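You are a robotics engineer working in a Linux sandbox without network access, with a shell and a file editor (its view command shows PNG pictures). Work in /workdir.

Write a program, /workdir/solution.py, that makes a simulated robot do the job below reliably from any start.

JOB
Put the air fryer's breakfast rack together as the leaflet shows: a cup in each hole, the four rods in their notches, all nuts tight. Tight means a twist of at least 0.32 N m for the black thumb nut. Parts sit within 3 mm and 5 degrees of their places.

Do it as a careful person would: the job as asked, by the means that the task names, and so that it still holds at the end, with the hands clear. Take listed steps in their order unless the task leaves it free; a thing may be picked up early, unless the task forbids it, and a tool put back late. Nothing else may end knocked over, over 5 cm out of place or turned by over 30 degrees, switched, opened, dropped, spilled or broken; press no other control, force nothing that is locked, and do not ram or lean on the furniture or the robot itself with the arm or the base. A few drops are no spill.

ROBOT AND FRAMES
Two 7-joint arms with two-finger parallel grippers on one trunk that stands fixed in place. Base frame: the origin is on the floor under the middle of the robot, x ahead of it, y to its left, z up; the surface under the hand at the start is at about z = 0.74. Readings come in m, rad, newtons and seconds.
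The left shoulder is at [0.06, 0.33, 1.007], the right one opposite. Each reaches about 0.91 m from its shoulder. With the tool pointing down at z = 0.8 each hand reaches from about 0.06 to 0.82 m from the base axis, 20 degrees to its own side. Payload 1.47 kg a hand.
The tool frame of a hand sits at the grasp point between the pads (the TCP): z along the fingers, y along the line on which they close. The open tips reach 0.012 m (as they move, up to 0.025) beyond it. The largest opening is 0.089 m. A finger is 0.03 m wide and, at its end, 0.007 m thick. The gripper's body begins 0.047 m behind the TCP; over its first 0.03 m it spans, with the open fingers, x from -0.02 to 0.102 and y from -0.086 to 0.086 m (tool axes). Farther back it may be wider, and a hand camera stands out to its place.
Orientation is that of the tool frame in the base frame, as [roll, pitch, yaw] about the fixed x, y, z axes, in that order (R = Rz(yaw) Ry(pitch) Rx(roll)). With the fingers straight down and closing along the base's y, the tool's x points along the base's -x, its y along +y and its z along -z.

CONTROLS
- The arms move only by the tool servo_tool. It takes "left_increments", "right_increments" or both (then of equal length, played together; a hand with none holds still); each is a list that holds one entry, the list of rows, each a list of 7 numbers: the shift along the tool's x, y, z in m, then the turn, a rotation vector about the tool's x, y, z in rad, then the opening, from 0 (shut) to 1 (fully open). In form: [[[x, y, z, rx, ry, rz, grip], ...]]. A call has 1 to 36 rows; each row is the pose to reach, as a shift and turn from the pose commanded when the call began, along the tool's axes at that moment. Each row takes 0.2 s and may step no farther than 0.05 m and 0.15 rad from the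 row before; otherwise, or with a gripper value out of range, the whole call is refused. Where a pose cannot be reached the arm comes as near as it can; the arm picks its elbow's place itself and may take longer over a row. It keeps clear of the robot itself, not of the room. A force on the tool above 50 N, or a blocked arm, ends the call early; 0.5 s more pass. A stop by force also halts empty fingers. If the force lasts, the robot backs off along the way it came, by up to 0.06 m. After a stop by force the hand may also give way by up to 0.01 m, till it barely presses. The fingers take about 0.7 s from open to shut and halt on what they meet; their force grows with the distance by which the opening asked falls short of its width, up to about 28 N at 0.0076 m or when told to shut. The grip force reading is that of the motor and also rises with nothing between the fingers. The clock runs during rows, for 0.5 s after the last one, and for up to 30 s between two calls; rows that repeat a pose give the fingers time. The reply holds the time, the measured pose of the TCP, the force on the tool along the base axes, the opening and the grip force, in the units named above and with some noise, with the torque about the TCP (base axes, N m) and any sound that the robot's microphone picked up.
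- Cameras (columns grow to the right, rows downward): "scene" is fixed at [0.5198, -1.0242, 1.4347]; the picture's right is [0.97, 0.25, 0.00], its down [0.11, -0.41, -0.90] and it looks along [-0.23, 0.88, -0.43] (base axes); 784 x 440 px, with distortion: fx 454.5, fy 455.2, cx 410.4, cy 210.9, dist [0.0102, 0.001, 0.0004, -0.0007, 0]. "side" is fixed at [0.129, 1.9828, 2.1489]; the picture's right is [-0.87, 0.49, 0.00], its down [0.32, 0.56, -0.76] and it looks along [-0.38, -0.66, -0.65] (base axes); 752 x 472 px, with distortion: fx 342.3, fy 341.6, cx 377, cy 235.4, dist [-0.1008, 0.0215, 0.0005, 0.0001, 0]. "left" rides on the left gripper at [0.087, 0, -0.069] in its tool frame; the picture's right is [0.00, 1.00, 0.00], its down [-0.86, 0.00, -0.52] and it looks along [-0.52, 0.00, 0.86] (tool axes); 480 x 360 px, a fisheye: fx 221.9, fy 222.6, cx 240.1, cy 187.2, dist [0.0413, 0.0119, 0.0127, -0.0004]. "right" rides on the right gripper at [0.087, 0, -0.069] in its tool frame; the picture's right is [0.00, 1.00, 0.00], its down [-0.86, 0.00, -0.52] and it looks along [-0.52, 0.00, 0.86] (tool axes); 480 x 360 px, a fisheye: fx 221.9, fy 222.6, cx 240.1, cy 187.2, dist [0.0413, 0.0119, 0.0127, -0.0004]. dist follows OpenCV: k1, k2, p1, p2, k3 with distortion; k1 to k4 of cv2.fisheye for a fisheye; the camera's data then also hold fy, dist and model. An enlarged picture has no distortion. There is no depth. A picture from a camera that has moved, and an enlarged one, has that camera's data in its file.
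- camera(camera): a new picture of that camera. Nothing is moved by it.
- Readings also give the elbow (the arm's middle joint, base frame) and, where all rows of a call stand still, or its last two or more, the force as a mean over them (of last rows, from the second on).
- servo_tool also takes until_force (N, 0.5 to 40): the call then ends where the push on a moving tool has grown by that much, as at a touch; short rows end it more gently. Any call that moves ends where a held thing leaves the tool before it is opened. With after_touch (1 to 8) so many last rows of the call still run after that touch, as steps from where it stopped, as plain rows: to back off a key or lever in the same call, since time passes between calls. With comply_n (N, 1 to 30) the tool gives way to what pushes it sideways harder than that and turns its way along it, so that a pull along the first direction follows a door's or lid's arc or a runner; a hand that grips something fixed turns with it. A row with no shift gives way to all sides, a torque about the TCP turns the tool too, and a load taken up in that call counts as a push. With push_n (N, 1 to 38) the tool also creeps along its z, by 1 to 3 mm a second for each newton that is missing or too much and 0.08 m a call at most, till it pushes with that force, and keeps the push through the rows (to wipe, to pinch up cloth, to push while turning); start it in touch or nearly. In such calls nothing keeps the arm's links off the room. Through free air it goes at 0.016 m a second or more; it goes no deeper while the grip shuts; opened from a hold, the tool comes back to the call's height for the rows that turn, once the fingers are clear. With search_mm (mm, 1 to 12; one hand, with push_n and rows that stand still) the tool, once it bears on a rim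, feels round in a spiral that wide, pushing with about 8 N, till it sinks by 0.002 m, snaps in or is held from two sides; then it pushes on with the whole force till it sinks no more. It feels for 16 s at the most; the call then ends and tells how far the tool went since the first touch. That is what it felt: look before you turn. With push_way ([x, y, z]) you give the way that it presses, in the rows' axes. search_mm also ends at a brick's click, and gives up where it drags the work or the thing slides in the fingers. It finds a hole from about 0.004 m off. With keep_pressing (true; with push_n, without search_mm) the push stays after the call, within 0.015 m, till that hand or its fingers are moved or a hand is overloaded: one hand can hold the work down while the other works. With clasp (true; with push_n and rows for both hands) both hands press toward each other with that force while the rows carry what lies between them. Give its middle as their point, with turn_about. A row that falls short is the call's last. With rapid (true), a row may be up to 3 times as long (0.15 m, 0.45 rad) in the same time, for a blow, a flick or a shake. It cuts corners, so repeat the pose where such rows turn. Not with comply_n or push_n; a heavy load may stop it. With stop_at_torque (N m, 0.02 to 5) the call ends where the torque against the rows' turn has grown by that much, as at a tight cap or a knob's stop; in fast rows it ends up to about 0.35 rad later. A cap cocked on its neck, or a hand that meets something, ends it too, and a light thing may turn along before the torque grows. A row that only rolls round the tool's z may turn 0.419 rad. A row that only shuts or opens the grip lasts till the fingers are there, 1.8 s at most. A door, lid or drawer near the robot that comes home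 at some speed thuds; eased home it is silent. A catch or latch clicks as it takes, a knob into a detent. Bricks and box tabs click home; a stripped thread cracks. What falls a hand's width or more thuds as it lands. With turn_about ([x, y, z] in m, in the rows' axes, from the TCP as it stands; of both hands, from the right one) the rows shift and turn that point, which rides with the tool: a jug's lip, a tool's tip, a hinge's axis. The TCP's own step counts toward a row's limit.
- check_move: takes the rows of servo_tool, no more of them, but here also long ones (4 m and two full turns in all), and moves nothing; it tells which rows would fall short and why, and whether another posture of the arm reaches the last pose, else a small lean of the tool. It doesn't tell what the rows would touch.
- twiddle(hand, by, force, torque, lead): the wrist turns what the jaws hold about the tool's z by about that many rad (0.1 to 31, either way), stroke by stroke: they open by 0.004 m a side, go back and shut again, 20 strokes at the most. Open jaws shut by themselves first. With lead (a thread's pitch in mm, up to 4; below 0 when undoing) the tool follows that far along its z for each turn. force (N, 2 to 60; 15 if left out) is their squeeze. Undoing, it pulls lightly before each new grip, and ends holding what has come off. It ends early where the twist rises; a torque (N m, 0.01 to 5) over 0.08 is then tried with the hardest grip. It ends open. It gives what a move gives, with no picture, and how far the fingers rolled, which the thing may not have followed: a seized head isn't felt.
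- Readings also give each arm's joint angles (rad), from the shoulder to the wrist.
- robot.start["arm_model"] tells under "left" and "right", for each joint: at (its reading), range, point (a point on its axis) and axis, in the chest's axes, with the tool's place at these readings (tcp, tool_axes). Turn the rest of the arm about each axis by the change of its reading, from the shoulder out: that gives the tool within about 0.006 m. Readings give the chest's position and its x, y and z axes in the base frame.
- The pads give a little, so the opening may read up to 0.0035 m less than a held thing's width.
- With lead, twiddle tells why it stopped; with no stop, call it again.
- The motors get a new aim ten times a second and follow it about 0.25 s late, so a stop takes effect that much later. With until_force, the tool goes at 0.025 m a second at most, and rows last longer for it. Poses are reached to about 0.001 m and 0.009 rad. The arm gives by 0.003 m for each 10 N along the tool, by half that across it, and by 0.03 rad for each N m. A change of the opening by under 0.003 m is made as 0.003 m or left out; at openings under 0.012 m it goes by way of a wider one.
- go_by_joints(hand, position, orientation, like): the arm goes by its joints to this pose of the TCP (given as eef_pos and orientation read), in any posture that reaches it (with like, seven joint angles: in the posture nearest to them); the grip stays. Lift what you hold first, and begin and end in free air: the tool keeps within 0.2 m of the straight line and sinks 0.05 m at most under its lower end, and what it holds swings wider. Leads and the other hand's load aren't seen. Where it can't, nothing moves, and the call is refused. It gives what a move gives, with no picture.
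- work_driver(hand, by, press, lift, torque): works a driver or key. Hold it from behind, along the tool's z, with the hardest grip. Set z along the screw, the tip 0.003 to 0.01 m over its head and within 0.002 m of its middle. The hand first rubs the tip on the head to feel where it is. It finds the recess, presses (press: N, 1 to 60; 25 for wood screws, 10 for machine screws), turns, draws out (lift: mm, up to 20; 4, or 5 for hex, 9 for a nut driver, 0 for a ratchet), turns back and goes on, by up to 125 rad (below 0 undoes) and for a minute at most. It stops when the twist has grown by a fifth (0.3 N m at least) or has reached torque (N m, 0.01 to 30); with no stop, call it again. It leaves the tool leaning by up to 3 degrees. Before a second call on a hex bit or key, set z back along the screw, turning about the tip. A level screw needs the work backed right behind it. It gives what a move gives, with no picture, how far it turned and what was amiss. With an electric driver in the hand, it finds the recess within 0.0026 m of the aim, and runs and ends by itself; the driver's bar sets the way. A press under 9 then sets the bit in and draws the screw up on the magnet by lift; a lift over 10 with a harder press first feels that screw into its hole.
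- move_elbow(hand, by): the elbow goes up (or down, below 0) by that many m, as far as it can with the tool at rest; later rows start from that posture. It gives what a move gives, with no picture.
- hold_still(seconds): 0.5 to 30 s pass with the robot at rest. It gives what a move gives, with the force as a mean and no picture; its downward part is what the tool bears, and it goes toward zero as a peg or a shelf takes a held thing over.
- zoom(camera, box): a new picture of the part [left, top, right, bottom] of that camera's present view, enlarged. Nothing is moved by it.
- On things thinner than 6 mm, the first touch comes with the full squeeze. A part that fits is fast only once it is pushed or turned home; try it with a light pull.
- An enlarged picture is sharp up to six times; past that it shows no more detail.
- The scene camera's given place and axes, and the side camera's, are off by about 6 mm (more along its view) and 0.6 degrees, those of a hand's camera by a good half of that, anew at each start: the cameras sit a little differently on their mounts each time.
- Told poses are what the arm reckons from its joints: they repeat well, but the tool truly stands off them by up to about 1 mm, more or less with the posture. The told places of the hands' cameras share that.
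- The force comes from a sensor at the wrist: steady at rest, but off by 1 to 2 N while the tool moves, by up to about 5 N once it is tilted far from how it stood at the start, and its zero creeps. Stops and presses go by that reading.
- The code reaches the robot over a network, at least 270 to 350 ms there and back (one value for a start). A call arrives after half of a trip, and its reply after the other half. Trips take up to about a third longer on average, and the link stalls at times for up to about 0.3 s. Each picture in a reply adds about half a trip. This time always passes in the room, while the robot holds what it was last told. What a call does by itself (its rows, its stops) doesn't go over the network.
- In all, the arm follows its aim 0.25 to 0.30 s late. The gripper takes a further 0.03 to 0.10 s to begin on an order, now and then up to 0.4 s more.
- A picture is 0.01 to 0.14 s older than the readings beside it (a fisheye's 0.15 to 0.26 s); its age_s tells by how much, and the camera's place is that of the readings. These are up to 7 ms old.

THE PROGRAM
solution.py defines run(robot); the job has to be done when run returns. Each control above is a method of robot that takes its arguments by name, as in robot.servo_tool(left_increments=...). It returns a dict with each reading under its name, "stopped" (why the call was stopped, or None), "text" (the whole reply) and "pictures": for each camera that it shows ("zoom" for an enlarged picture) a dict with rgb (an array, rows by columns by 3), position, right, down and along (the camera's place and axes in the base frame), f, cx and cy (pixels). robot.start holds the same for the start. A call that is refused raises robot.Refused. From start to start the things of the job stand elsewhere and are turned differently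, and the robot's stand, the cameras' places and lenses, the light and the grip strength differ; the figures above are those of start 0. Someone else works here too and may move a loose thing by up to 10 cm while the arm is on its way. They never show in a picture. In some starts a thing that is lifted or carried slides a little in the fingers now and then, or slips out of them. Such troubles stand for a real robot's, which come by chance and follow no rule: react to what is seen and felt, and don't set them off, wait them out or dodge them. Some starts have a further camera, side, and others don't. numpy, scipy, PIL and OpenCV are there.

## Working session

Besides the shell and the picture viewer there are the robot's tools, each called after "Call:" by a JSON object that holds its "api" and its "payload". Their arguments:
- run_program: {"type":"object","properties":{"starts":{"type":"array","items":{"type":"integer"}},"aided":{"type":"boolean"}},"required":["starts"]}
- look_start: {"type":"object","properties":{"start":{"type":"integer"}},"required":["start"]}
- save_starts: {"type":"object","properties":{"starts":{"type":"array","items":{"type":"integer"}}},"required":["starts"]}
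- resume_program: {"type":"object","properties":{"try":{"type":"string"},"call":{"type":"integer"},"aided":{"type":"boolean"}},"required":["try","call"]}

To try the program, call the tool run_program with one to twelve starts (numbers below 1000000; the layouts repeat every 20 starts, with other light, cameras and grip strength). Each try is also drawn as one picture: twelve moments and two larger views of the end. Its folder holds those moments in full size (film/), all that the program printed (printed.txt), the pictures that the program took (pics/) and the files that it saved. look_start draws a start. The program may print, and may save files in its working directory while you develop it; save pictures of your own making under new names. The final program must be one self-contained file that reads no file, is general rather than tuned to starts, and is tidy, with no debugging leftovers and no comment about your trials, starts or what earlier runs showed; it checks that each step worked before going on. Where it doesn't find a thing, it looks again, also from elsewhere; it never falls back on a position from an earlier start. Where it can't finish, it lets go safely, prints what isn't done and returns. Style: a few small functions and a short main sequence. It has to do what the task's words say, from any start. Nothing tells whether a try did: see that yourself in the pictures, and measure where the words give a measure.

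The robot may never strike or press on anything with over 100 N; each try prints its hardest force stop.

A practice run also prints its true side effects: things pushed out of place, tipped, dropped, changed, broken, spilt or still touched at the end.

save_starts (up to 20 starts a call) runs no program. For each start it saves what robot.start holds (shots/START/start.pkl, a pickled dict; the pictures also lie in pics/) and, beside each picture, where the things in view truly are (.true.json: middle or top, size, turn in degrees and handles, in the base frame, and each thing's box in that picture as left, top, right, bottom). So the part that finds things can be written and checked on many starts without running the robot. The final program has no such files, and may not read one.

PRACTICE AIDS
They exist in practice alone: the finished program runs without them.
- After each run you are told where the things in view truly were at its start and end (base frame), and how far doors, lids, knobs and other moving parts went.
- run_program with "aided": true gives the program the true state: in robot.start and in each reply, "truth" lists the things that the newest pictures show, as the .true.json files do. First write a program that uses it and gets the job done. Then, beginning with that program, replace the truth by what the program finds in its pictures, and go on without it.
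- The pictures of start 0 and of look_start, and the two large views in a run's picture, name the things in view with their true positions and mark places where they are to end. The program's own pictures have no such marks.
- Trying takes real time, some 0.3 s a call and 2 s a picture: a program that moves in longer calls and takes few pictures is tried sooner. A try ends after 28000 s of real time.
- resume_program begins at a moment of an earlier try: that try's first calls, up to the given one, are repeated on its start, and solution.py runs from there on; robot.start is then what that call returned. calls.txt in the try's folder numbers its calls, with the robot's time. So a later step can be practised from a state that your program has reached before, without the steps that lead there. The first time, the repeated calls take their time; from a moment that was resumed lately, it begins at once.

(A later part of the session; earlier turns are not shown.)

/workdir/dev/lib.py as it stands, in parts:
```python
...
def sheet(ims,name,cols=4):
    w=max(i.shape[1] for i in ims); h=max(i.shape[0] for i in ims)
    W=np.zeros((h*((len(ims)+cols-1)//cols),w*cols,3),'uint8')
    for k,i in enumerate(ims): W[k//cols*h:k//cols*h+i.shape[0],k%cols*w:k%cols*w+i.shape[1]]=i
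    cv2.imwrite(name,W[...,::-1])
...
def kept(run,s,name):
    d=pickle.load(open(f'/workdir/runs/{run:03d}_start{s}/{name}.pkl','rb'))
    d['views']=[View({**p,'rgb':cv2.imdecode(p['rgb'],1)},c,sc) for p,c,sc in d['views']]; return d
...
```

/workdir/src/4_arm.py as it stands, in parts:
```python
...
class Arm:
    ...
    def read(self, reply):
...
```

```bash
cd /workdir; cat src/7_*.py; cat dev/lib.py dev/build.sh dev/final.py dev/hooks.py
```

```text
# ---------------------------------------------------------------- picking and placing

def nominal_grip(kind):
    return pose(z=kind.depth - tip_reach(kind.width))


def grasp(arm, kind, place):
    """Brings the open fingers down on both sides of a part and shuts them on it."""
    hand = place @ inv(nominal_grip(kind))
    arm.opening = kind.room
    arm.go(hand @ pose(z=0.06), step=0.03)
    arm.arrive(hand @ pose(z=kind.depth + 0.008 + 0.02 * (kind is PLATE)), 0.001)
    if arm.go(hand, until_force=5, step=0.005):
        arm.bumps += [apply(hand, (0, side * (kind.room / 2 + 0.006), 0)) for side in (1, -1)]
        note("met", untwist(inv(hand) @ arm.pose) * 1e3, arm.force, arm.torque)
        raise Trouble(f"the fingers met something on the way to the {kind.name}")
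    arm.jaws(kind.width - kind.pinch)
    note("gripped", arm.gap, arm.squeeze, arm.force, untwist(inv(place) @ arm.pose @ nominal_grip(kind)) * 1e3)
    if kind is not CUP and not max(kind.width - 0.005, 0.0005) < arm.gap < kind.width + 0.003:
        raise Trouble(f"the fingers missed the {kind.name}")


def grasp_tipped(arm, kind, place):
    """Grips a round part across its axis, or a long one near its end, between its top and its bottom."""
    if kind.round:
        hold = pose(*apply(place, (0, 0, -0.35 * kind.below)), np.arctan2(place[1, 2], place[0, 2]))
        return grasp(arm, kind, hold @ pose(0.008, 0, 0.002))
    _, face, bottom = kind.blocks[-1][0]
    lying = replace(kind, width=-bottom, room=0.016 - bottom, depth=0.0035 - face)
    grasp(arm, lying, place @ pose(0.036, face, bottom / 2, roll=np.pi / 2))


def pick(arm, rack, kind):
    """Takes a loose part of this kind."""
    for place in candidates(arm, rack, kind):
        place = locate(arm, kind, place)
        if place is not None:
            (grasp_tipped if tipped(place) else grasp)(arm, kind, place)
            arm.source, arm.grip, arm.bumps = place, inv(arm.pose) @ place, []
            arm.go(arm.aim @ pose(z=0.015), step=0.005)
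            return
    raise Trouble(f"no loose {kind.name} is to be seen")


def let_go(arm, kind):
    arm.grip = None
    arm.jaws(max(kind.width, arm.gap) + 0.005)
    arm.go(arm.aim @ pose(z=0.04), step=0.015)


def put_back(arm, kind):
    """Sets the held part down where it was taken from."""
    hand = arm.source @ inv(arm.grip)
    travel(arm, hand @ pose(z=0.04))
    arm.arrive(hand @ pose(z=0.025))
    arm.go(arm.aim @ pose(z=-0.028), until_force=5, step=0.004)
    let_go(arm, kind)


def stand_up(arm, kind):
    """Tilts the hand till the held round part is near upright, and sets that down on a bare spot of the tray."""
    spot = arm.tray @ pose(0.07 * arm.sign)
    hand = pose(*spot[:3, 3], arm.bearing(spot), -min(np.arccos(arm.grip[2, 2]), 0.9))
    travel(arm, pose(z=0.08) @ hand)
    arm.go(pose(z=0.025) @ hand, until_force=4, step=0.004)
    note("stood", (arm.pose[2, 3] - TABLE) * 1e3, arm.force)
    let_go(arm, kind)
    arm.lost = spot


def hand_over(arm, taker, kind):
    """Turns the held long part upright in the air, where the other hand takes it from above."""
    place = pose(0.44, -0.06, 0.98)
    travel(arm, place @ pose(roll=-np.pi / 2) @ inv(arm.grip))
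    arm.go(place @ inv(arm.grip), step=0.01, rest=2)
    note("offered", untwist(inv(place) @ arm.pose @ arm.grip) * 1e3, arm.gap)
    place = examine(taker, kind, arm.pose @ arm.grip @ pose(yaw=np.pi), [(arm.pose, gripper_blocks(arm.gap))])
    if place is None:
        park(taker)
        put_back(arm, kind)
        raise Trouble(f"the {kind.name} wasn't in the fingers as it should be")
    grasp(taker, kind, place @ pose(0.01))
    taker.source, taker.grip = taker.tray @ pose(-0.07, 0, kind.below + 0.004, np.pi / 2), inv(taker.pose) @ place
    let_go(arm, kind)
    arm.go(arm.aim @ pose(z=0.08))
    park(arm)


def measure_grip(arm, kind):
    """Measures how the held part sits in the hand."""
    views = views_of(arm, kind, arm.pose @ arm.grip, 0.006)
    shape = squashed(kind.shape, (arm.gap + 0.001) / 0.044) if kind is CUP else kind.shape
    slack = (0.005, 0.001, 0.004, 0.015, 0.08, kind.spin if kind.round else 0.015)
    place, share = track(views, shape, arm.pose @ arm.grip, slack)
    note("grip", untwist(inv(nominal_grip(kind)) @ inv(arm.pose) @ place) * 1e3, round(share, 2), arm.gap)
    if share < 0.5:
        put_back(arm, kind)
        raise Trouble(f"the {kind.name} wasn't in the fingers as it should be")
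    arm.grip = inv(arm.pose) @ place
    if kind.round:
        arm.grip = arm.grip @ pose(yaw=-heading(arm.grip))


def measure_rack(arm, rack, held, posts):
    """Measures the rack's place past the held part."""
    screens = rack.screens() + held
    views = [arm.zoom(rack.corners(), 0.012, screens)] + [arm.zoom(rack.post(*post), 0.008, screens) for post in posts]
    place, share = track(views, base_edges, rack.pose, (0.003, 0.003, 0.0006, 0, 0, 0.02))
    note("rack", untwist(inv(rack.pose) @ place) * 1e3, round(share, 2))
    if share < 0.5:
        raise RackLost("the rack isn't where it was")
    rack.pose = on_table(place)


def approach(arm, rack, kind, seat):
    """A seat, turned within the part's symmetry so that the wrist and the fingers have room."""
    if kind is NUT:
        return seat @ pose(yaw=-arm.turn(rack.pose @ seat))
    if kind is CUP and seat[0, 3]:
        turn = arm.turn(rack.pose @ seat)
        return seat @ pose(yaw=np.clip(turn, -2.9, 2.9) - turn)
    return inv(rack.pose) @ easiest(arm, [rack.pose @ seat, rack.pose @ seat @ pose(yaw=np.pi)])


def take_aim(arm, rack, kind, seat):
    """The seat's pose in the base frame, measured past the held part."""
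    held = [(arm.pose @ arm.grip, kind.blocks)]
    measure_rack(arm, rack, held, [post for post in POSTS if np.hypot(*(post - seat[:2, 3])) < 0.065 or kind is PLATE])
    if kind is not CUP:
        return rack.pose @ seat
    plate = rack.pose @ rack.parts[0][1]
    view = arm.zoom(extent(PLATE, plate), 0.005, rack.screens()[1:] + held)
    seen, _ = fit([view], plate_edges, plate, (0.0015, 0.0015, 0.0005, 0, 0, 0.015))
    note("plate", untwist(inv(plate) @ seen) * 1e3, round(_, 2))
    return seen @ inv(plate) @ rack.pose @ seat


def insert(arm, rack, kind, seat):
    """Sets the held part on its seat, a pose in the rack's frame."""
    rise = kind.entry + kind.below - seat[2, 3]
    clear = TABLE + POST_TOP + 0.028 + kind.below - arm.grip[2, 3]
    travel(arm, rack.pose @ seat @ pose(z=rise) @ pose(*kind.peek) @ inv(arm.grip), clear)
    measure_grip(arm, kind)
    home = take_aim(arm, rack, kind, seat) @ inv(arm.grip)
    over = pose(z=rise + 0.003) @ home
    arm.go(raised(over, arm.aim[2, 3]), step=0.02)
    arm.arrive(over)
    rack.unchecked = True
    note("over", untwist(inv(over) @ arm.pose) * 1e3, arm.force)
    press_home(arm, kind, home[2, 3])


def press_home(arm, kind, height):
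    """Lowers the hand to this height. A part that catches on the posts is pushed, then felt round."""
    for force in (5, 10, 10) if kind.entry == POST_TOP else (5,):
        arm.go(pose(z=height - 0.003 - arm.aim[2, 3]) @ arm.aim, until_force=force, step=0.004)
        note("down", force, (arm.pose[2, 3] - height) * 1e3, arm.force, arm.torque)
        if force > 5 and arm.pose[2, 3] > height + 0.0025:
            before = arm.pose  # dev
            arm.feel_in()
            note("felt", (arm.pose[2, 3] - height) * 1e3, untwist(inv(before) @ arm.pose) * 1e3, arm.force, arm.torque)
        if arm.pose[2, 3] < height + 0.0025:
            return
    raise Trouble(f"the {kind.name} didn't go home")


def seated(arm, rack, kind, seat):
    """Whether a part of this kind is seen on this seat, from one side or another."""
    place = rack.pose @ seat
    arm.go(raised(arm.aim, place[2, 3] + 0.06))
    arm.opening = MAX_GAP
    for aside in (0, 0.03):
        travel(arm, place @ pose(-0.02, aside, 0.1), place[2, 3] + 0.1)
        views = views_of(arm, kind, place, 0.008, rack.screens())
        seen, share = track(views, kind.shape, place, (0.004, 0.004, 0.001, 0.005, 0.005, kind.spin))
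        note(kind.name, "seated", untwist(inv(place) @ seen) * 1e3, round(share, 2))
        if share > 0.65 and apart(seen, place) < 0.012 and abs(seen[2, 3] - place[2, 3]) < 0.004:
            return True
    return False


def take(rack, kind):
    """Gets a part of this kind upright into a hand, unless one holds it already. Returns that arm."""
    for _ in range(4):
        arm = max(rack.arms, key=lambda arm: (arm.grip is not None, arm.side == kind.side))
        park(rack.other(arm))
        if arm.grip is None and not rack.unchecked:
            pick(arm, rack, kind)
        if arm.grip is None or not tipped(arm.grip):
            return arm
        if kind.round:
            stand_up(arm, kind)
        else:
            hand_over(arm, rack.other(arm), kind)
    raise Trouble(f"the {kind.name} doesn't stay upright")


def add_part(rack, kind, seat):
    """Brings a part onto its seat, going on from where an earlier attempt ended."""
    arm = take(rack, kind)
    if arm.grip is not None:
        insert(arm, rack, kind, approach(arm, rack, kind, seat))
        let_go(arm, kind)
    done = seated(arm, rack, kind, approach(arm, rack, kind, seat))
    rack.unchecked = False
    if not done:
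        raise Trouble(f"the {kind.name} isn't on its seat")
    rack.parts.append((kind, seat))


def draw_near(arm, rack):
    """Slides the rack, by the plate's handle, to the near end of the lane between the trays."""
    plate = inspect(arm, PLATE, facing(arm, PLATE, rack.pose @ rack.parts[0][1], []))
    if plate is None:
        raise RackLost("the rack isn't where it was")
    grasp(arm, PLATE, plate)
    left, right = (other.tray for other in rack.arms)
    lane, near = (left[:3, 3] + right[:3, 3]) / 2, apply(right, (-0.06, TRAY[1] + 0.115, 0))
    along = heading(plate) + wrap(heading(right) - heading(plate), np.pi)
    hold = inv(on_table(plate)) @ arm.aim
    way = pose(*lane, heading(plate)), pose(*lane, along), pose(*near, along)
    arm.go(*(place @ hold for place in way), step=0.006, until_force=15)
    note("drawn", untwist(inv(way[-1] @ hold) @ arm.pose) * 1e3, arm.force, arm.torque)
    rack.pose = on_table(arm.pose @ inv(hold))
    let_go(arm, PLATE)


# ---------------------------------------------------------------- nuts

def stand_by(arm, rack):
    travel(arm, pose(rack.pose[0, 3], rack.pose[1, 3] + 0.3 * arm.sign, TRAVEL))


def take_nut(arm, rack, post, height, turn=None):
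    """Grips the nut on a post: with this turn of the wrist, or else with the camera away from the rack."""
    place = rack.pose @ pose(*post, height, np.arctan2(post[1], post[0]) + 0.7)
    if turn is None:
        turn = np.clip(wrap(arm.turn(place) - 0.8), -2.0, 2.0) + 0.8
    place = place @ pose(yaw=turn - arm.turn(place))
    arm.opening = NUT.room
    travel(arm, place @ pose(-0.04, 0, 0.075), place[2, 3] + 0.075)
    seen, share = track(views_of(arm, NUT, place, 0.014), nut_edges, place, (0.008, 0.008, 0.001, 0, 0, NUT.spin))
    note("nut", untwist(inv(place) @ seen) * 1e3, share)
    if share < 0.7:
        raise RackLost("a nut is not to be seen on its post")
    rack.pose = pose(*(seen - place)[:2, 3]) @ rack.pose
    grasp(arm, NUT, pose(*seen[:3, 3], heading(place)))


def run_down(arm, rack, post):
    """Screws a nut down its thread till it bears on the keeper."""
    take_nut(arm, rack, post, NUT_LOOSE, 0)
    start, turned = arm.aim, 0
    for _ in range(4):
        reply = arm.read(arm.robot.twiddle(hand=arm.side, by=14, lead=1, torque=0.15))
        arm.aim, arm.opening = arm.pose.copy(), arm.gap
        turned += reply["fingers rolled"]
        note("run down", turned, untwist(inv(start) @ arm.pose) * 1e3)
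        if "torque asked" in (reply["stopped"] or ""):
            return let_go(arm, NUT)
        arm.go(start @ pose(z=-0.001 * min(turned, 25) / (2 * np.pi)), rest=1)
    raise Trouble("a nut doesn't run down its thread")


def tighten(arm):
    """Turns the gripped nut in small steps, stroke by stroke, till it bears a lasting twist."""
    start, best = arm.aim, 0.0
    for stroke in range(8):
        arm.jaws(NUT.room)
        arm.go(start, rest=2)
        zero, twists = arm.torque[2], []
        arm.jaws(0)
        while len(twists) < 36 and best < 0.4:
            arm.go(arm.aim @ pose(yaw=-0.045), rest=1)
            twists.append(arm.torque[2] - zero)
            best = max(best, sum(twists[-6:]) / 6)
        note("twists", np.array(twists), best, arm.force, arm.gap)
        if best >= (0.4 if stroke < 2 else 0.34):
            arm.go(arm.aim @ pose(yaw=0.012))
            return
    raise Trouble(f"a nut takes no more than {best:.2f} N m")


def tighten_pair(rack, posts):
    """Screws two opposite nuts down and tightens them; each hand then holds the rack for the other."""
    posts = sorted(posts, key=lambda post: -apply(rack.pose, (*post, 0))[1])
    for arm, post in zip(rack.arms, posts):
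        stand_by(rack.other(arm), rack)
        run_down(arm, rack, post)
    stand_by(rack.arms[1], rack)
    for arm, post in zip(rack.arms, posts):
        take_nut(arm, rack, post, NUT_TOP)
    for arm in rack.arms:
        tighten(arm)
    for arm in rack.arms:
        let_go(arm, NUT)


# ---------------------------------------------------------------- the job

LEAFLET = [(PLATE, pose(z=PLATE_TOP))]
LEAFLET += [(CUP, pose(x, y, CUP_TOP, np.pi * (x > 0) if x else np.pi / 2)) for x, y in CUP_HOLES]
LEAFLET += [(FRAME, pose(x, 0, FRAME_TOP, np.pi / 2)) for x in (POST_X, -POST_X)]
LEAFLET += [(ROD, pose(0, y, ROD_AXIS)) for y in NOTCHES]
LEAFLET += [(KEEPER, pose(x, 0, KEEPER_TOP, np.pi / 2)) for x in (POST_X, -POST_X)]
LEAFLET += [(NUT, pose(x, y, NUT_LOOSE)) for x, y in POSTS]


def back_off(arm):
    """Lifts a hand clear. It first lets go of anything but a part that it carries."""
    if arm.grip is None and arm.opening < arm.gap - 0.001:
        arm.jaws(arm.gap + 0.008)
    if arm.aim[2, 3] < TRAVEL - 0.002:
        arm.go(arm.aim @ pose(z=0.02), step=0.005)
        arm.go(arm.reachable(raised(arm.aim)), step=0.02)


def regroup(rack, trouble):
    """Lifts the hands after a trouble, and lets a free one look for the rack if that is lost."""
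    for arm in rack.arms:
        back_off(arm)
    if isinstance(trouble, RackLost):
        arm = min(rack.arms, key=lambda arm: arm.grip is not None)
        park(rack.other(arm))
        find_rack(arm, rack)
        park(arm)


def persist(rack, step, *details, attempts=8):
    """Does a step, and tries it again after a trouble."""
    last = None
    for attempt in range(1, attempts + 1):
        try:
            if last:
                regroup(rack, last)
            return step(*details)
        except (Trouble, rack.arms[0].robot.Refused) as trouble:
            note("TROUBLE", trouble); snap(rack, trouble)
            print(f"Attempt {attempt}: {trouble}")
            last = trouble
    raise Trouble("it has failed too often")


def assemble(rack):
    for kind, seat in LEAFLET[len(rack.parts):]:
        checkpoint(len(rack.parts), rack)
        persist(rack, add_part, rack, kind, seat)
        if kind is PLATE:
            persist(rack, draw_near, rack.arms[0], rack)
    checkpoint(19, rack)
    for posts in (POSTS[:2], POSTS[2:]):
        persist(rack, tighten_pair, rack, posts, attempts=4)


def withdraw(arm, rack):
    """Puts back what a hand still carries and takes it out of the way."""
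    back_off(arm)
    if arm.grip is not None:
        put_back(arm, LEAFLET[len(rack.parts)][0])
    park(arm)


def run(robot):
    rack = Rack((Arm(robot, "left"), Arm(robot, "right")))
    try:
        for arm in reversed(rack.arms):
            persist(rack, get_bearings, arm, rack, attempts=3)
        assemble(rack)
    except Trouble:
        missing = [kind.name for kind, _ in LEAFLET[len(rack.parts):]]
        print("Not done:", ", ".join([*missing, "tightening the nuts"]))
    for arm in rack.arms:
        with suppress(Trouble):
            persist(rack, withdraw, arm, rack, attempts=3)
import pickle,glob,sys,time,json
for f in sorted(glob.glob('/workdir/src/[1-3]_*.py')): exec(open(f).read())
np.set_printoptions(precision=2,suppress=True,linewidth=170)
def overlay(view,items,gamma=.6):
    im=np.ascontiguousarray((255*(view.picture['rgb']/255.)**gamma).astype('uint8'))
    for shape,place in items:
        pts,at,n,sh=view.edges(shape,place)
        if not len(at): continue
        off,s=view.match(at,n,sh,3)
        for q,o,w in zip(at,off,s): cv2.circle(im,(int(q[0]*8),int(q[1]*8)),7,(0,255,0) if w>0 and abs(o)<1.3 else (255,60,255),-1,cv2.LINE_AA,3)
    return im
def sheet(ims,name,cols=4):
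    w=max(i.shape[1] for i in ims); h=max(i.shape[0] for i in ims)
    W=np.zeros((h*((len(ims)+cols-1)//cols),w*cols,3),'uint8')
    for k,i in enumerate(ims): W[k//cols*h:k//cols*h+i.shape[0],k%cols*w:k%cols*w+i.shape[1]]=i
    cv2.imwrite(name,W[...,::-1])
def truth(s):
    th={}
    for f in glob.glob(f'/workdir/shots/{s}/pics/*.true.json'):
        for t in json.load(open(f))['things']: th[(t['name'],tuple(t['centre']))]=t
    return list(th.values())
def loadfit(run,n):
    d=glob.glob(f'/workdir/runs/{run:03d}_*/fits')[0] if isinstance(run,int) else run+'/fits'
    f=pickle.load(open(f'{d}/{n:03d}.pkl','rb')); vs=[]
    for key,cam,scr in f['views']:
        p=pickle.load(open(f'{d}/v{key}.pkl','rb')); p['rgb']=cv2.imdecode(p['rgb'],1); vs.append(View(p,cam,scr))
    f['views']=vs; return f
def fitdims(maker,params,pslack,groups,windows=(.003,.002,.0015,.001,.0007,.0005,.0004,.0003,.0003)):
    """groups: list of [views,pose,slack]; maker(*params)->shape"""
    params=np.array(params,float); p0=params.copy(); pslack=np.array(pslack,float); n=len(params); pri=[g[1].copy() for g in groups]
    for w in windows:
        A=[];b=[];W=[];S=[]
        for gi,(views,place,slack) in enumerate(groups):
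            for v in views:
                eye=apply(inv(place),v.camera[:3,3]); E=maker(*params)(eye)
                at=v.project(place,E[:,:3]); t=v.project(place,E[:,:3]+1e-5*E[:,3:6])-at; nm=t[:,::-1]*(-1,1)/(np.linalg.norm(t,axis=1,keepdims=True)+1e-12)
                ok=((at>3)&(at<v.size-4)).all(1)&~v.hidden(apply(place,E[:,:3]))
                J=np.zeros((len(E),n+6*len(groups)))
                for k in range(n):
                    E2=maker(*(params+1e-6*np.eye(n)[k]))(eye)
                    if len(E2)==len(E): J[:,k]=((v.project(place,E2[:,:3])-at)*nm).sum(1)/1e-6*pslack[k]
                for k in range(6): J[:,n+6*gi+k]=((v.project(place@twist(1e-5*np.eye(6)[k]),E[:,:3])-at)*nm).sum(1)/1e-5*max(slack[k],1e-7)
                reach=np.clip(w*v.scale(place,E[ok,:3]),2.5,25); off,s=v.match(at[ok],nm[ok],E[ok,6],reach)
                A.append(J[ok]);b.append(off);W.append(s);S.append(np.full(len(s),max(.6,reach/4)))
        A=np.vstack(A);b,W,S=map(np.concatenate,(b,W,S)); x=np.zeros(A.shape[1])
        st=np.concatenate([(params-p0)/pslack]+[untwist(inv(p)@g[1])/np.maximum(g[2],1e-7) for p,g in zip(pri,groups)])
        for _ in range(6):
            ww=.15*W/S**2/(1+((b-A@x)/S)**2); x=np.linalg.solve(A.T*ww@A+np.eye(len(x)),A.T*ww@b-st)
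        params+=x[:n]*pslack
        for gi,g in enumerate(groups): g[1]=g[1]@twist(x[n+6*gi:n+6*gi+6]*np.array(g[2]))
    print('share',np.mean((W>0)&(abs(b-A@x)<1.3)))
    return params
def kept(run,s,name):
    d=pickle.load(open(f'/workdir/runs/{run:03d}_start{s}/{name}.pkl','rb'))
    d['views']=[View({**p,'rgb':cv2.imdecode(p['rgb'],1)},c,sc) for p,c,sc in d['views']]; return d
S12=[0,1,2,3,4,5,6,7,10,12,17,19]
def ortho(v,c,half,z,cell=.0012):
    g=np.arange(-int(half/cell),int(half/cell)+1)*cell; x,y=np.meshgrid(c[0]+g,c[1]-g)
    return cv2.remap(v.picture['rgb'],v.project(np.eye(4),np.dstack([x,y,np.full_like(x,z)])).astype(np.float32),None,cv2.INTER_LINEAR)
#!/bin/bash
# dev build: sources + hooks (+ extra file)
cd /workdir; (for f in src/[1-9]_*.py; do cat $f; echo; done; [ -n "$1" ] && cat $1; cat dev/hooks.py) > solution.py; python3 -c "import ast;ast.parse(open('solution.py').read())"
import glob,re,ast,sys
parts=[open(f).read().rstrip('\n') for f in sorted(glob.glob('/workdir/src/[1-9]_*.py'))]
text='\n\n\n'.join(parts)+'\n'
out=[]
for l in text.split('\n'):
    s=l.strip()
    if re.match(r'(note|checkpoint|snap)\(',s) or s.endswith('# dev'): continue
    out.append(l)
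text='\n'.join(out).replace(' as refusal:',':')
assert not re.search(r'\b(note|snap|checkpoint|DBG)\b',text)
tree=ast.parse(text)
# poor man's lint: unused names
for fn in ast.walk(tree):
    if isinstance(fn,ast.FunctionDef):
        st={n.id for n in ast.walk(fn) if isinstance(n,ast.Name) and isinstance(n.ctx,ast.Store)}|{a.arg for a in fn.args.args}
        ld={n.id for n in ast.walk(fn) if isinstance(n,ast.Name) and isinstance(n.ctx,ast.Load)}
        u=st-ld-{'_','self','eye'}
        if u: print('unused in',fn.name,u)
top={n.name for n in tree.body if isinstance(n,(ast.FunctionDef,ast.ClassDef))}|{t.id for n in tree.body if isinstance(n,ast.Assign) for tt in n.targets for t in ast.walk(tt) if isinstance(t,ast.Name)}
ld={n.id for n in ast.walk(tree) if isinstance(n,ast.Name) and isinstance(n.ctx,ast.Load)}
print('unused top',top-ld-{'run'})
st={n.attr for n in ast.walk(tree) if isinstance(n,ast.Attribute) and isinstance(n.ctx,ast.Store)}
ld={n.attr for n in ast.walk(tree) if isinstance(n,ast.Attribute) and isinstance(n.ctx,ast.Load)}
print('unused attrs',st-ld)
print('long lines',[i+1 for i,l in enumerate(text.split('\n')) if len(l)>120],'total',text.count('\n'))
open('/workdir/solution.py','w').write(text)
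import pickle,time,os
np.set_printoptions(precision=2,suppress=True,linewidth=200)
DBG={'calls':0,'clock':0,'n':0,'t0':time.time(),'step':''}
LOG=open('log.txt','w')
def note(*a): print('[%d %.0fs f%d]'%(DBG['calls'],DBG['clock'],DBG['n']),*[str(round(x,4) if isinstance(x,float) else x).replace('np.float64','') for x in a],flush=True,file=LOG)
def checkpoint(k,rack):
    note('=== step',k,'real %.0f'%(time.time()-DBG['t0'])); DBG['step']=k
    pickle.dump(dict(calls=DBG['calls'],arms=[{a:b for a,b in arm.__dict__.items() if a!='robot'} for arm in rack.arms],pose=rack.pose,parts=[(p[0].name,p[1]) for p in rack.parts]),open(f'ck{k}.pkl','wb'))
def snap(rack,trouble):
    print('step',DBG['step'],'call',DBG['calls'],end=' ')
    k=DBG['step']; checkpoint('t%d'%DBG['calls'],rack); DBG['step']=k
class Proxy:
    def __init__(s,r): s._r=r; s.start=r.start; s.Refused=r.Refused
    def __getattr__(s,n):
        f=getattr(s._r,n)
        def g(**k):
            DBG['calls']+=1
            if DBG['calls']>1500 or time.time()-DBG['t0']>2400: raise RuntimeError('dev guard')
            r=f(**k); DBG['clock']=r.get('clock',DBG['clock']); DBG['last']=r
            if r.get('stopped') and 'as much as was asked' not in r['stopped']: note('STOP',n,r['stopped'][:300])
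            ex=[l for l in r['text'].split('\n') if n not in('zoom','camera') and not l.startswith(('left','right','chest','clock','head pan','stopped in row'))]
            if ex: note('TEXT',n,ex)
            return r
        return g
def restore(robot,run,k):
    import glob
    d=pickle.load(open(glob.glob(f'/workdir/runs/{run}/ck{k}.pkl')[0],'rb')); DBG['calls']=d['calls']
    arms=[]
    for a in d['arms']:
        arm=Arm.__new__(Arm); arm.lost=None; arm.__dict__.update(a); arm.robot=robot; arms.append(arm)
    rack=Rack(tuple(arms)); K={k.name:k for k in (PLATE,CUP,FRAME,ROD,KEEPER,NUT)}
    rack.pose=d['pose']; rack.parts=[(K[a],b) for a,b in d['parts']]
    return rack
_fit=fit
def fit(views,shape,guess,slack,tries=4):
    p,q=_fit(views,shape,guess,slack,tries); DBG['n']+=1
    os.makedirs('fits',exist_ok=True)
    if 'model' not in views[0].picture:
        ims=[]
        for v in views:
            im=np.ascontiguousarray((255*(v.picture['rgb']/255.)**.6).astype('uint8'))
            pts,at,n,sh=v.edges(shape,p)
            if len(at):
                off,s=v.match(at,n,sh,3); near=.8+.00015*v.scale(p,pts)
                for a,o,w in zip(at,off,s): cv2.circle(im,(int(a[0]*8),int(a[1]*8)),7,(0,255,0) if w>0 and abs(o)<near else (255,60,255),-1,cv2.LINE_AA,3)
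            cv2.putText(im,'f%d %s %.2f'%(DBG['n'],getattr(shape,'__name__','')[:-6],q),(3,14),0,.5,(255,255,0),1); ims.append(im)
        for k,im in enumerate(ims): cv2.imwrite('fits/%03d_%d.jpg'%(DBG['n'],k),im[...,::-1])
    for v in views:
        if not hasattr(v,'key'):
            DBG['v']=DBG.get('v',0)+1; v.key=DBG['v']
            pickle.dump({**v.picture,'rgb':cv2.imencode('.webp',v.picture['rgb'],[cv2.IMWRITE_WEBP_QUALITY,97])[1]},open('fits/v%d.pkl'%v.key,'wb'))
    pickle.dump(dict(views=[(v.key,v.camera,v.screens) for v in views],shape=getattr(shape,'__name__',''),guess=guess,slack=slack,pose=p,share=q,step=DBG['step']),open('fits/%03d.pkl'%DBG['n'],'wb'))
    return p,q
_run=run
def run(robot):
    try: _run(Proxy(robot))
    except Trouble as e: note('TROUBLE',e); print('TROUBLE',DBG['step'],e)
    print('real %.0f'%(time.time()-DBG['t0']))
```

```bash
cd /workdir; cp dev/final_031.py solution.py; cat dev/x_drop2.py; ls runs | tail -12; ls runs/036_start28
```

```text
def keep(name,views,**k):
    pickle.dump(dict(views=[({**v.picture,'rgb':cv2.imencode('.png',v.picture['rgb'])[1]},v.camera,v.screens) for v in views],**k),open(name+'.pkl','wb'))
def run(robot):
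    rack = Rack((Arm(robot, "left"), Arm(robot, "right")))
    for arm in reversed(rack.arms): persist(rack, get_bearings, arm, rack, attempts=3)
    left,right=rack.arms; rng=np.random.default_rng(int(abs(left.mount[0,3])*1e7))
    def drop(arm,kind,place,s):
        try:
            place=inspect(arm,kind,place)
            if place is None: return
            grasp(arm,kind,place); arm.go(arm.aim@pose(z=.015),step=.005)
            t=np.clip(rng.normal(0,1,5),-1.6,1.6)*(.012,.012,.2,.15*s,.25*min(s,1.6))
            arm.go(pose(z=rng.uniform(.06,.09))@arm.aim); arm.go(arm.aim@pose(t[0],t[1],0,*t[2:]))
            arm.opening=kind.width+.02; arm.go(arm.aim@pose(z=.03),rest=4)
        except Trouble as e: back_off(arm)
    def shots(arm,kind):
        for i,m in enumerate(arm.tray[:2,3]+AROUND):
            v=survey(arm,m); T=DBG['last'].get('truth')
            z=arm.zoom(np.array([(m[0]+a,m[1]+b,TABLE) for a in (-.17,.17) for b in (-.13,.13)]),0)
            keep(f'{kind.name.split()[-1]}{i}',[v,z],truth=T,middle=m,rack=rack.pose,tray=arm.tray)
    park(left); arm=right
    for kind in (FRAME,KEEPER,ROD):
        for x,y in kind.holders[::-1] if kind is FRAME else kind.holders:
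            drop(arm,kind,facing(arm,kind,arm.tray@pose(x,y,kind.level,np.pi/2),[]),1)
        shots(arm,kind)
    for arm,kind,n in ((right,NUT,4),(left,CUP,3)):
        park(rack.other(arm)); m=arm.tray[:2,3]-(0,0.1*(kind is NUT))
        ps=search(arm,rack,kind,m)[:n]
        for p in ps: drop(arm,kind,facing(arm,kind,p,ps),5)
        ps=search(arm,rack,kind,m)
        keep(kind.name.split()[-1]+'_wide',[arm.look()],middle=m,ps=ps,rack=rack.pose)
        for i,p in enumerate(ps[:4 if kind is NUT else 6]):
            p=facing(arm,kind,p,ps); hover(arm,p); V=views_of(arm,kind,p,.008)
            for aside in (.04,-.04): hover(arm,p,aside); V+=views_of(arm,kind,p,.02)
            keep(f'{kind.name.split()[-1]}{i}',V,place=p)
    park(left)
035_start24
035_start25
035_start26
035_start27
036_start28
036_start29
036_start30
036_start31
036_start33
036_start34
036_start36
036_start38
bar0.pkl
bar1.pkl
bar2.pkl
calls.txt
cup0.pkl
cup1.pkl
cup2.pkl
cup3.pkl
cup4.pkl
cup5.pkl
cup_wide.pkl
film
film.png
fits
frame0.pkl
frame1.pkl
frame2.pkl
log.txt
nut0.pkl
nut1.pkl
nut2.pkl
nut3.pkl
nut_wide.pkl
pics
printed.txt
rod0.pkl
rod1.pkl
rod2.pkl
solution.py
```

```bash
cd /workdir; cat > /tmp/a1.py <<'E'
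exec(open('/workdir/dev/lib.py').read())
S=[28,29,30,31,33,34,36,38]
ims=[]
for s in S[:4]:
    for n in ('frame0','bar0','rod0'):
        d=kept(36,s,n)
        ims.append(cv2.resize(d['views'][1].picture['rgb'],(480,360)))
sheet(ims,'/tmp/s1.png',3)
d=kept(36,28,'rod0')
for t in d['truth']: print(t)
print(d['views'][1].picture['rgb'].shape,d['views'][1].picture['f'])
E
python3 /tmp/a1.py | cut -c1-330
```

```text
{'name': 'rack base', 'centre': [0.445, 0.074, 0.79], 'size': [0.218, 0.152, 0.1], 'yaw': -78.0, 'tilt': 0, 'foot_top_z': [0.74, 0.84]}
{'name': 'cup plate', 'centre': [0.563, 0.365, 0.766], 'size': [0.204, 0.14, 0.022], 'yaw': -93.0, 'tilt': 0, 'foot_top_z': [0.755, 0.777]}
{'name': 'egg cup', 'centre': [0.436, 0.438, 0.759], 'size': [0.044, 0.042, 0.03], 'yaw': 38.0, 'tilt': 0, 'foot_top_z': [0.744, 0.774]}
{'name': 'egg cup', 'centre': [0.438, 0.372, 0.759], 'size': [0.044, 0.042, 0.03], 'yaw': -93.0, 'tilt': 0, 'foot_top_z': [0.744, 0.774]}
{'name': 'egg cup', 'centre': [0.434, 0.296, 0.759], 'size': [0.044, 0.042, 0.03], 'yaw': -93.0, 'tilt': 0, 'foot_top_z': [0.744, 0.774]}
{'name': 'egg cup', 'centre': [0.368, 0.452, 0.759], 'size': [0.044, 0.042, 0.03], 'yaw': -93.0, 'tilt': 0, 'foot_top_z': [0.744, 0.774]}
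{'name': 'egg cup', 'centre': [0.364, 0.376, 0.759], 'size': [0.044, 0.042, 0.03], 'yaw': -93.0, 'tilt': 0, 'foot_top_z': [0.744, 0.774]}
{'name': 'egg cup', 'centre': [0.36, 0.3, 0.759], 'size': [0.044, 0.042, 0.03], 'yaw': -93.0, 'tilt': 0, 'foot_top_z': [0.744, 0.774]}
{'name': 'side frame', 'centre': [0.587, -0.186, 0.757], 'size': [0.133, 0.013, 0.062], 'yaw': -85.0, 'tilt': 90, 'foot_top_z': [0.743, 0.771]}
{'name': 'keeper bar', 'centre': [0.509, -0.162, 0.756], 'size': [0.14, 0.016, 0.008], 'yaw': -89.0, 'tilt': 0, 'foot_top_z': [0.752, 0.76]}
{'name': 'side frame', 'centre': [0.535, -0.17, 0.761], 'size': [0.133, 0.013, 0.062], 'yaw': -96.0, 'tilt': 74, 'foot_top_z': [0.744, 0.779]}
{'name': 'keeper bar', 'centre': [0.473, -0.163, 0.756], 'size': [0.14, 0.016, 0.008], 'yaw': -91.0, 'tilt': 0, 'foot_top_z': [0.752, 0.76]}
{'name': 'sausage rod', 'centre': [0.434, -0.202, 0.758], 'size': [0.012, 0.012, 0.198], 'yaw': 0.0, 'tilt': 90, 'foot_top_z': [0.751, 0.765]}
{'name': 'sausage rod', 'centre': [0.39, -0.226, 0.758], 'size': [0.012, 0.012, 0.198], 'yaw': 7.0, 'tilt': 90, 'foot_top_z': [0.752, 0.765]}
{'name': 'sausage rod', 'centre': [0.358, -0.207, 0.758], 'size': [0.012, 0.012, 0.198], 'yaw': 0.0, 'tilt': 90, 'foot_top_z': [0.751, 0.765]}
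{'name': 'sausage rod', 'centre': [0.32, -0.207, 0.758], 'size': [0.012, 0.012, 0.198], 'yaw': 0.0, 'tilt': 90, 'foot_top_z': [0.751, 0.765]}
(480, 480, 3) 350.1
```

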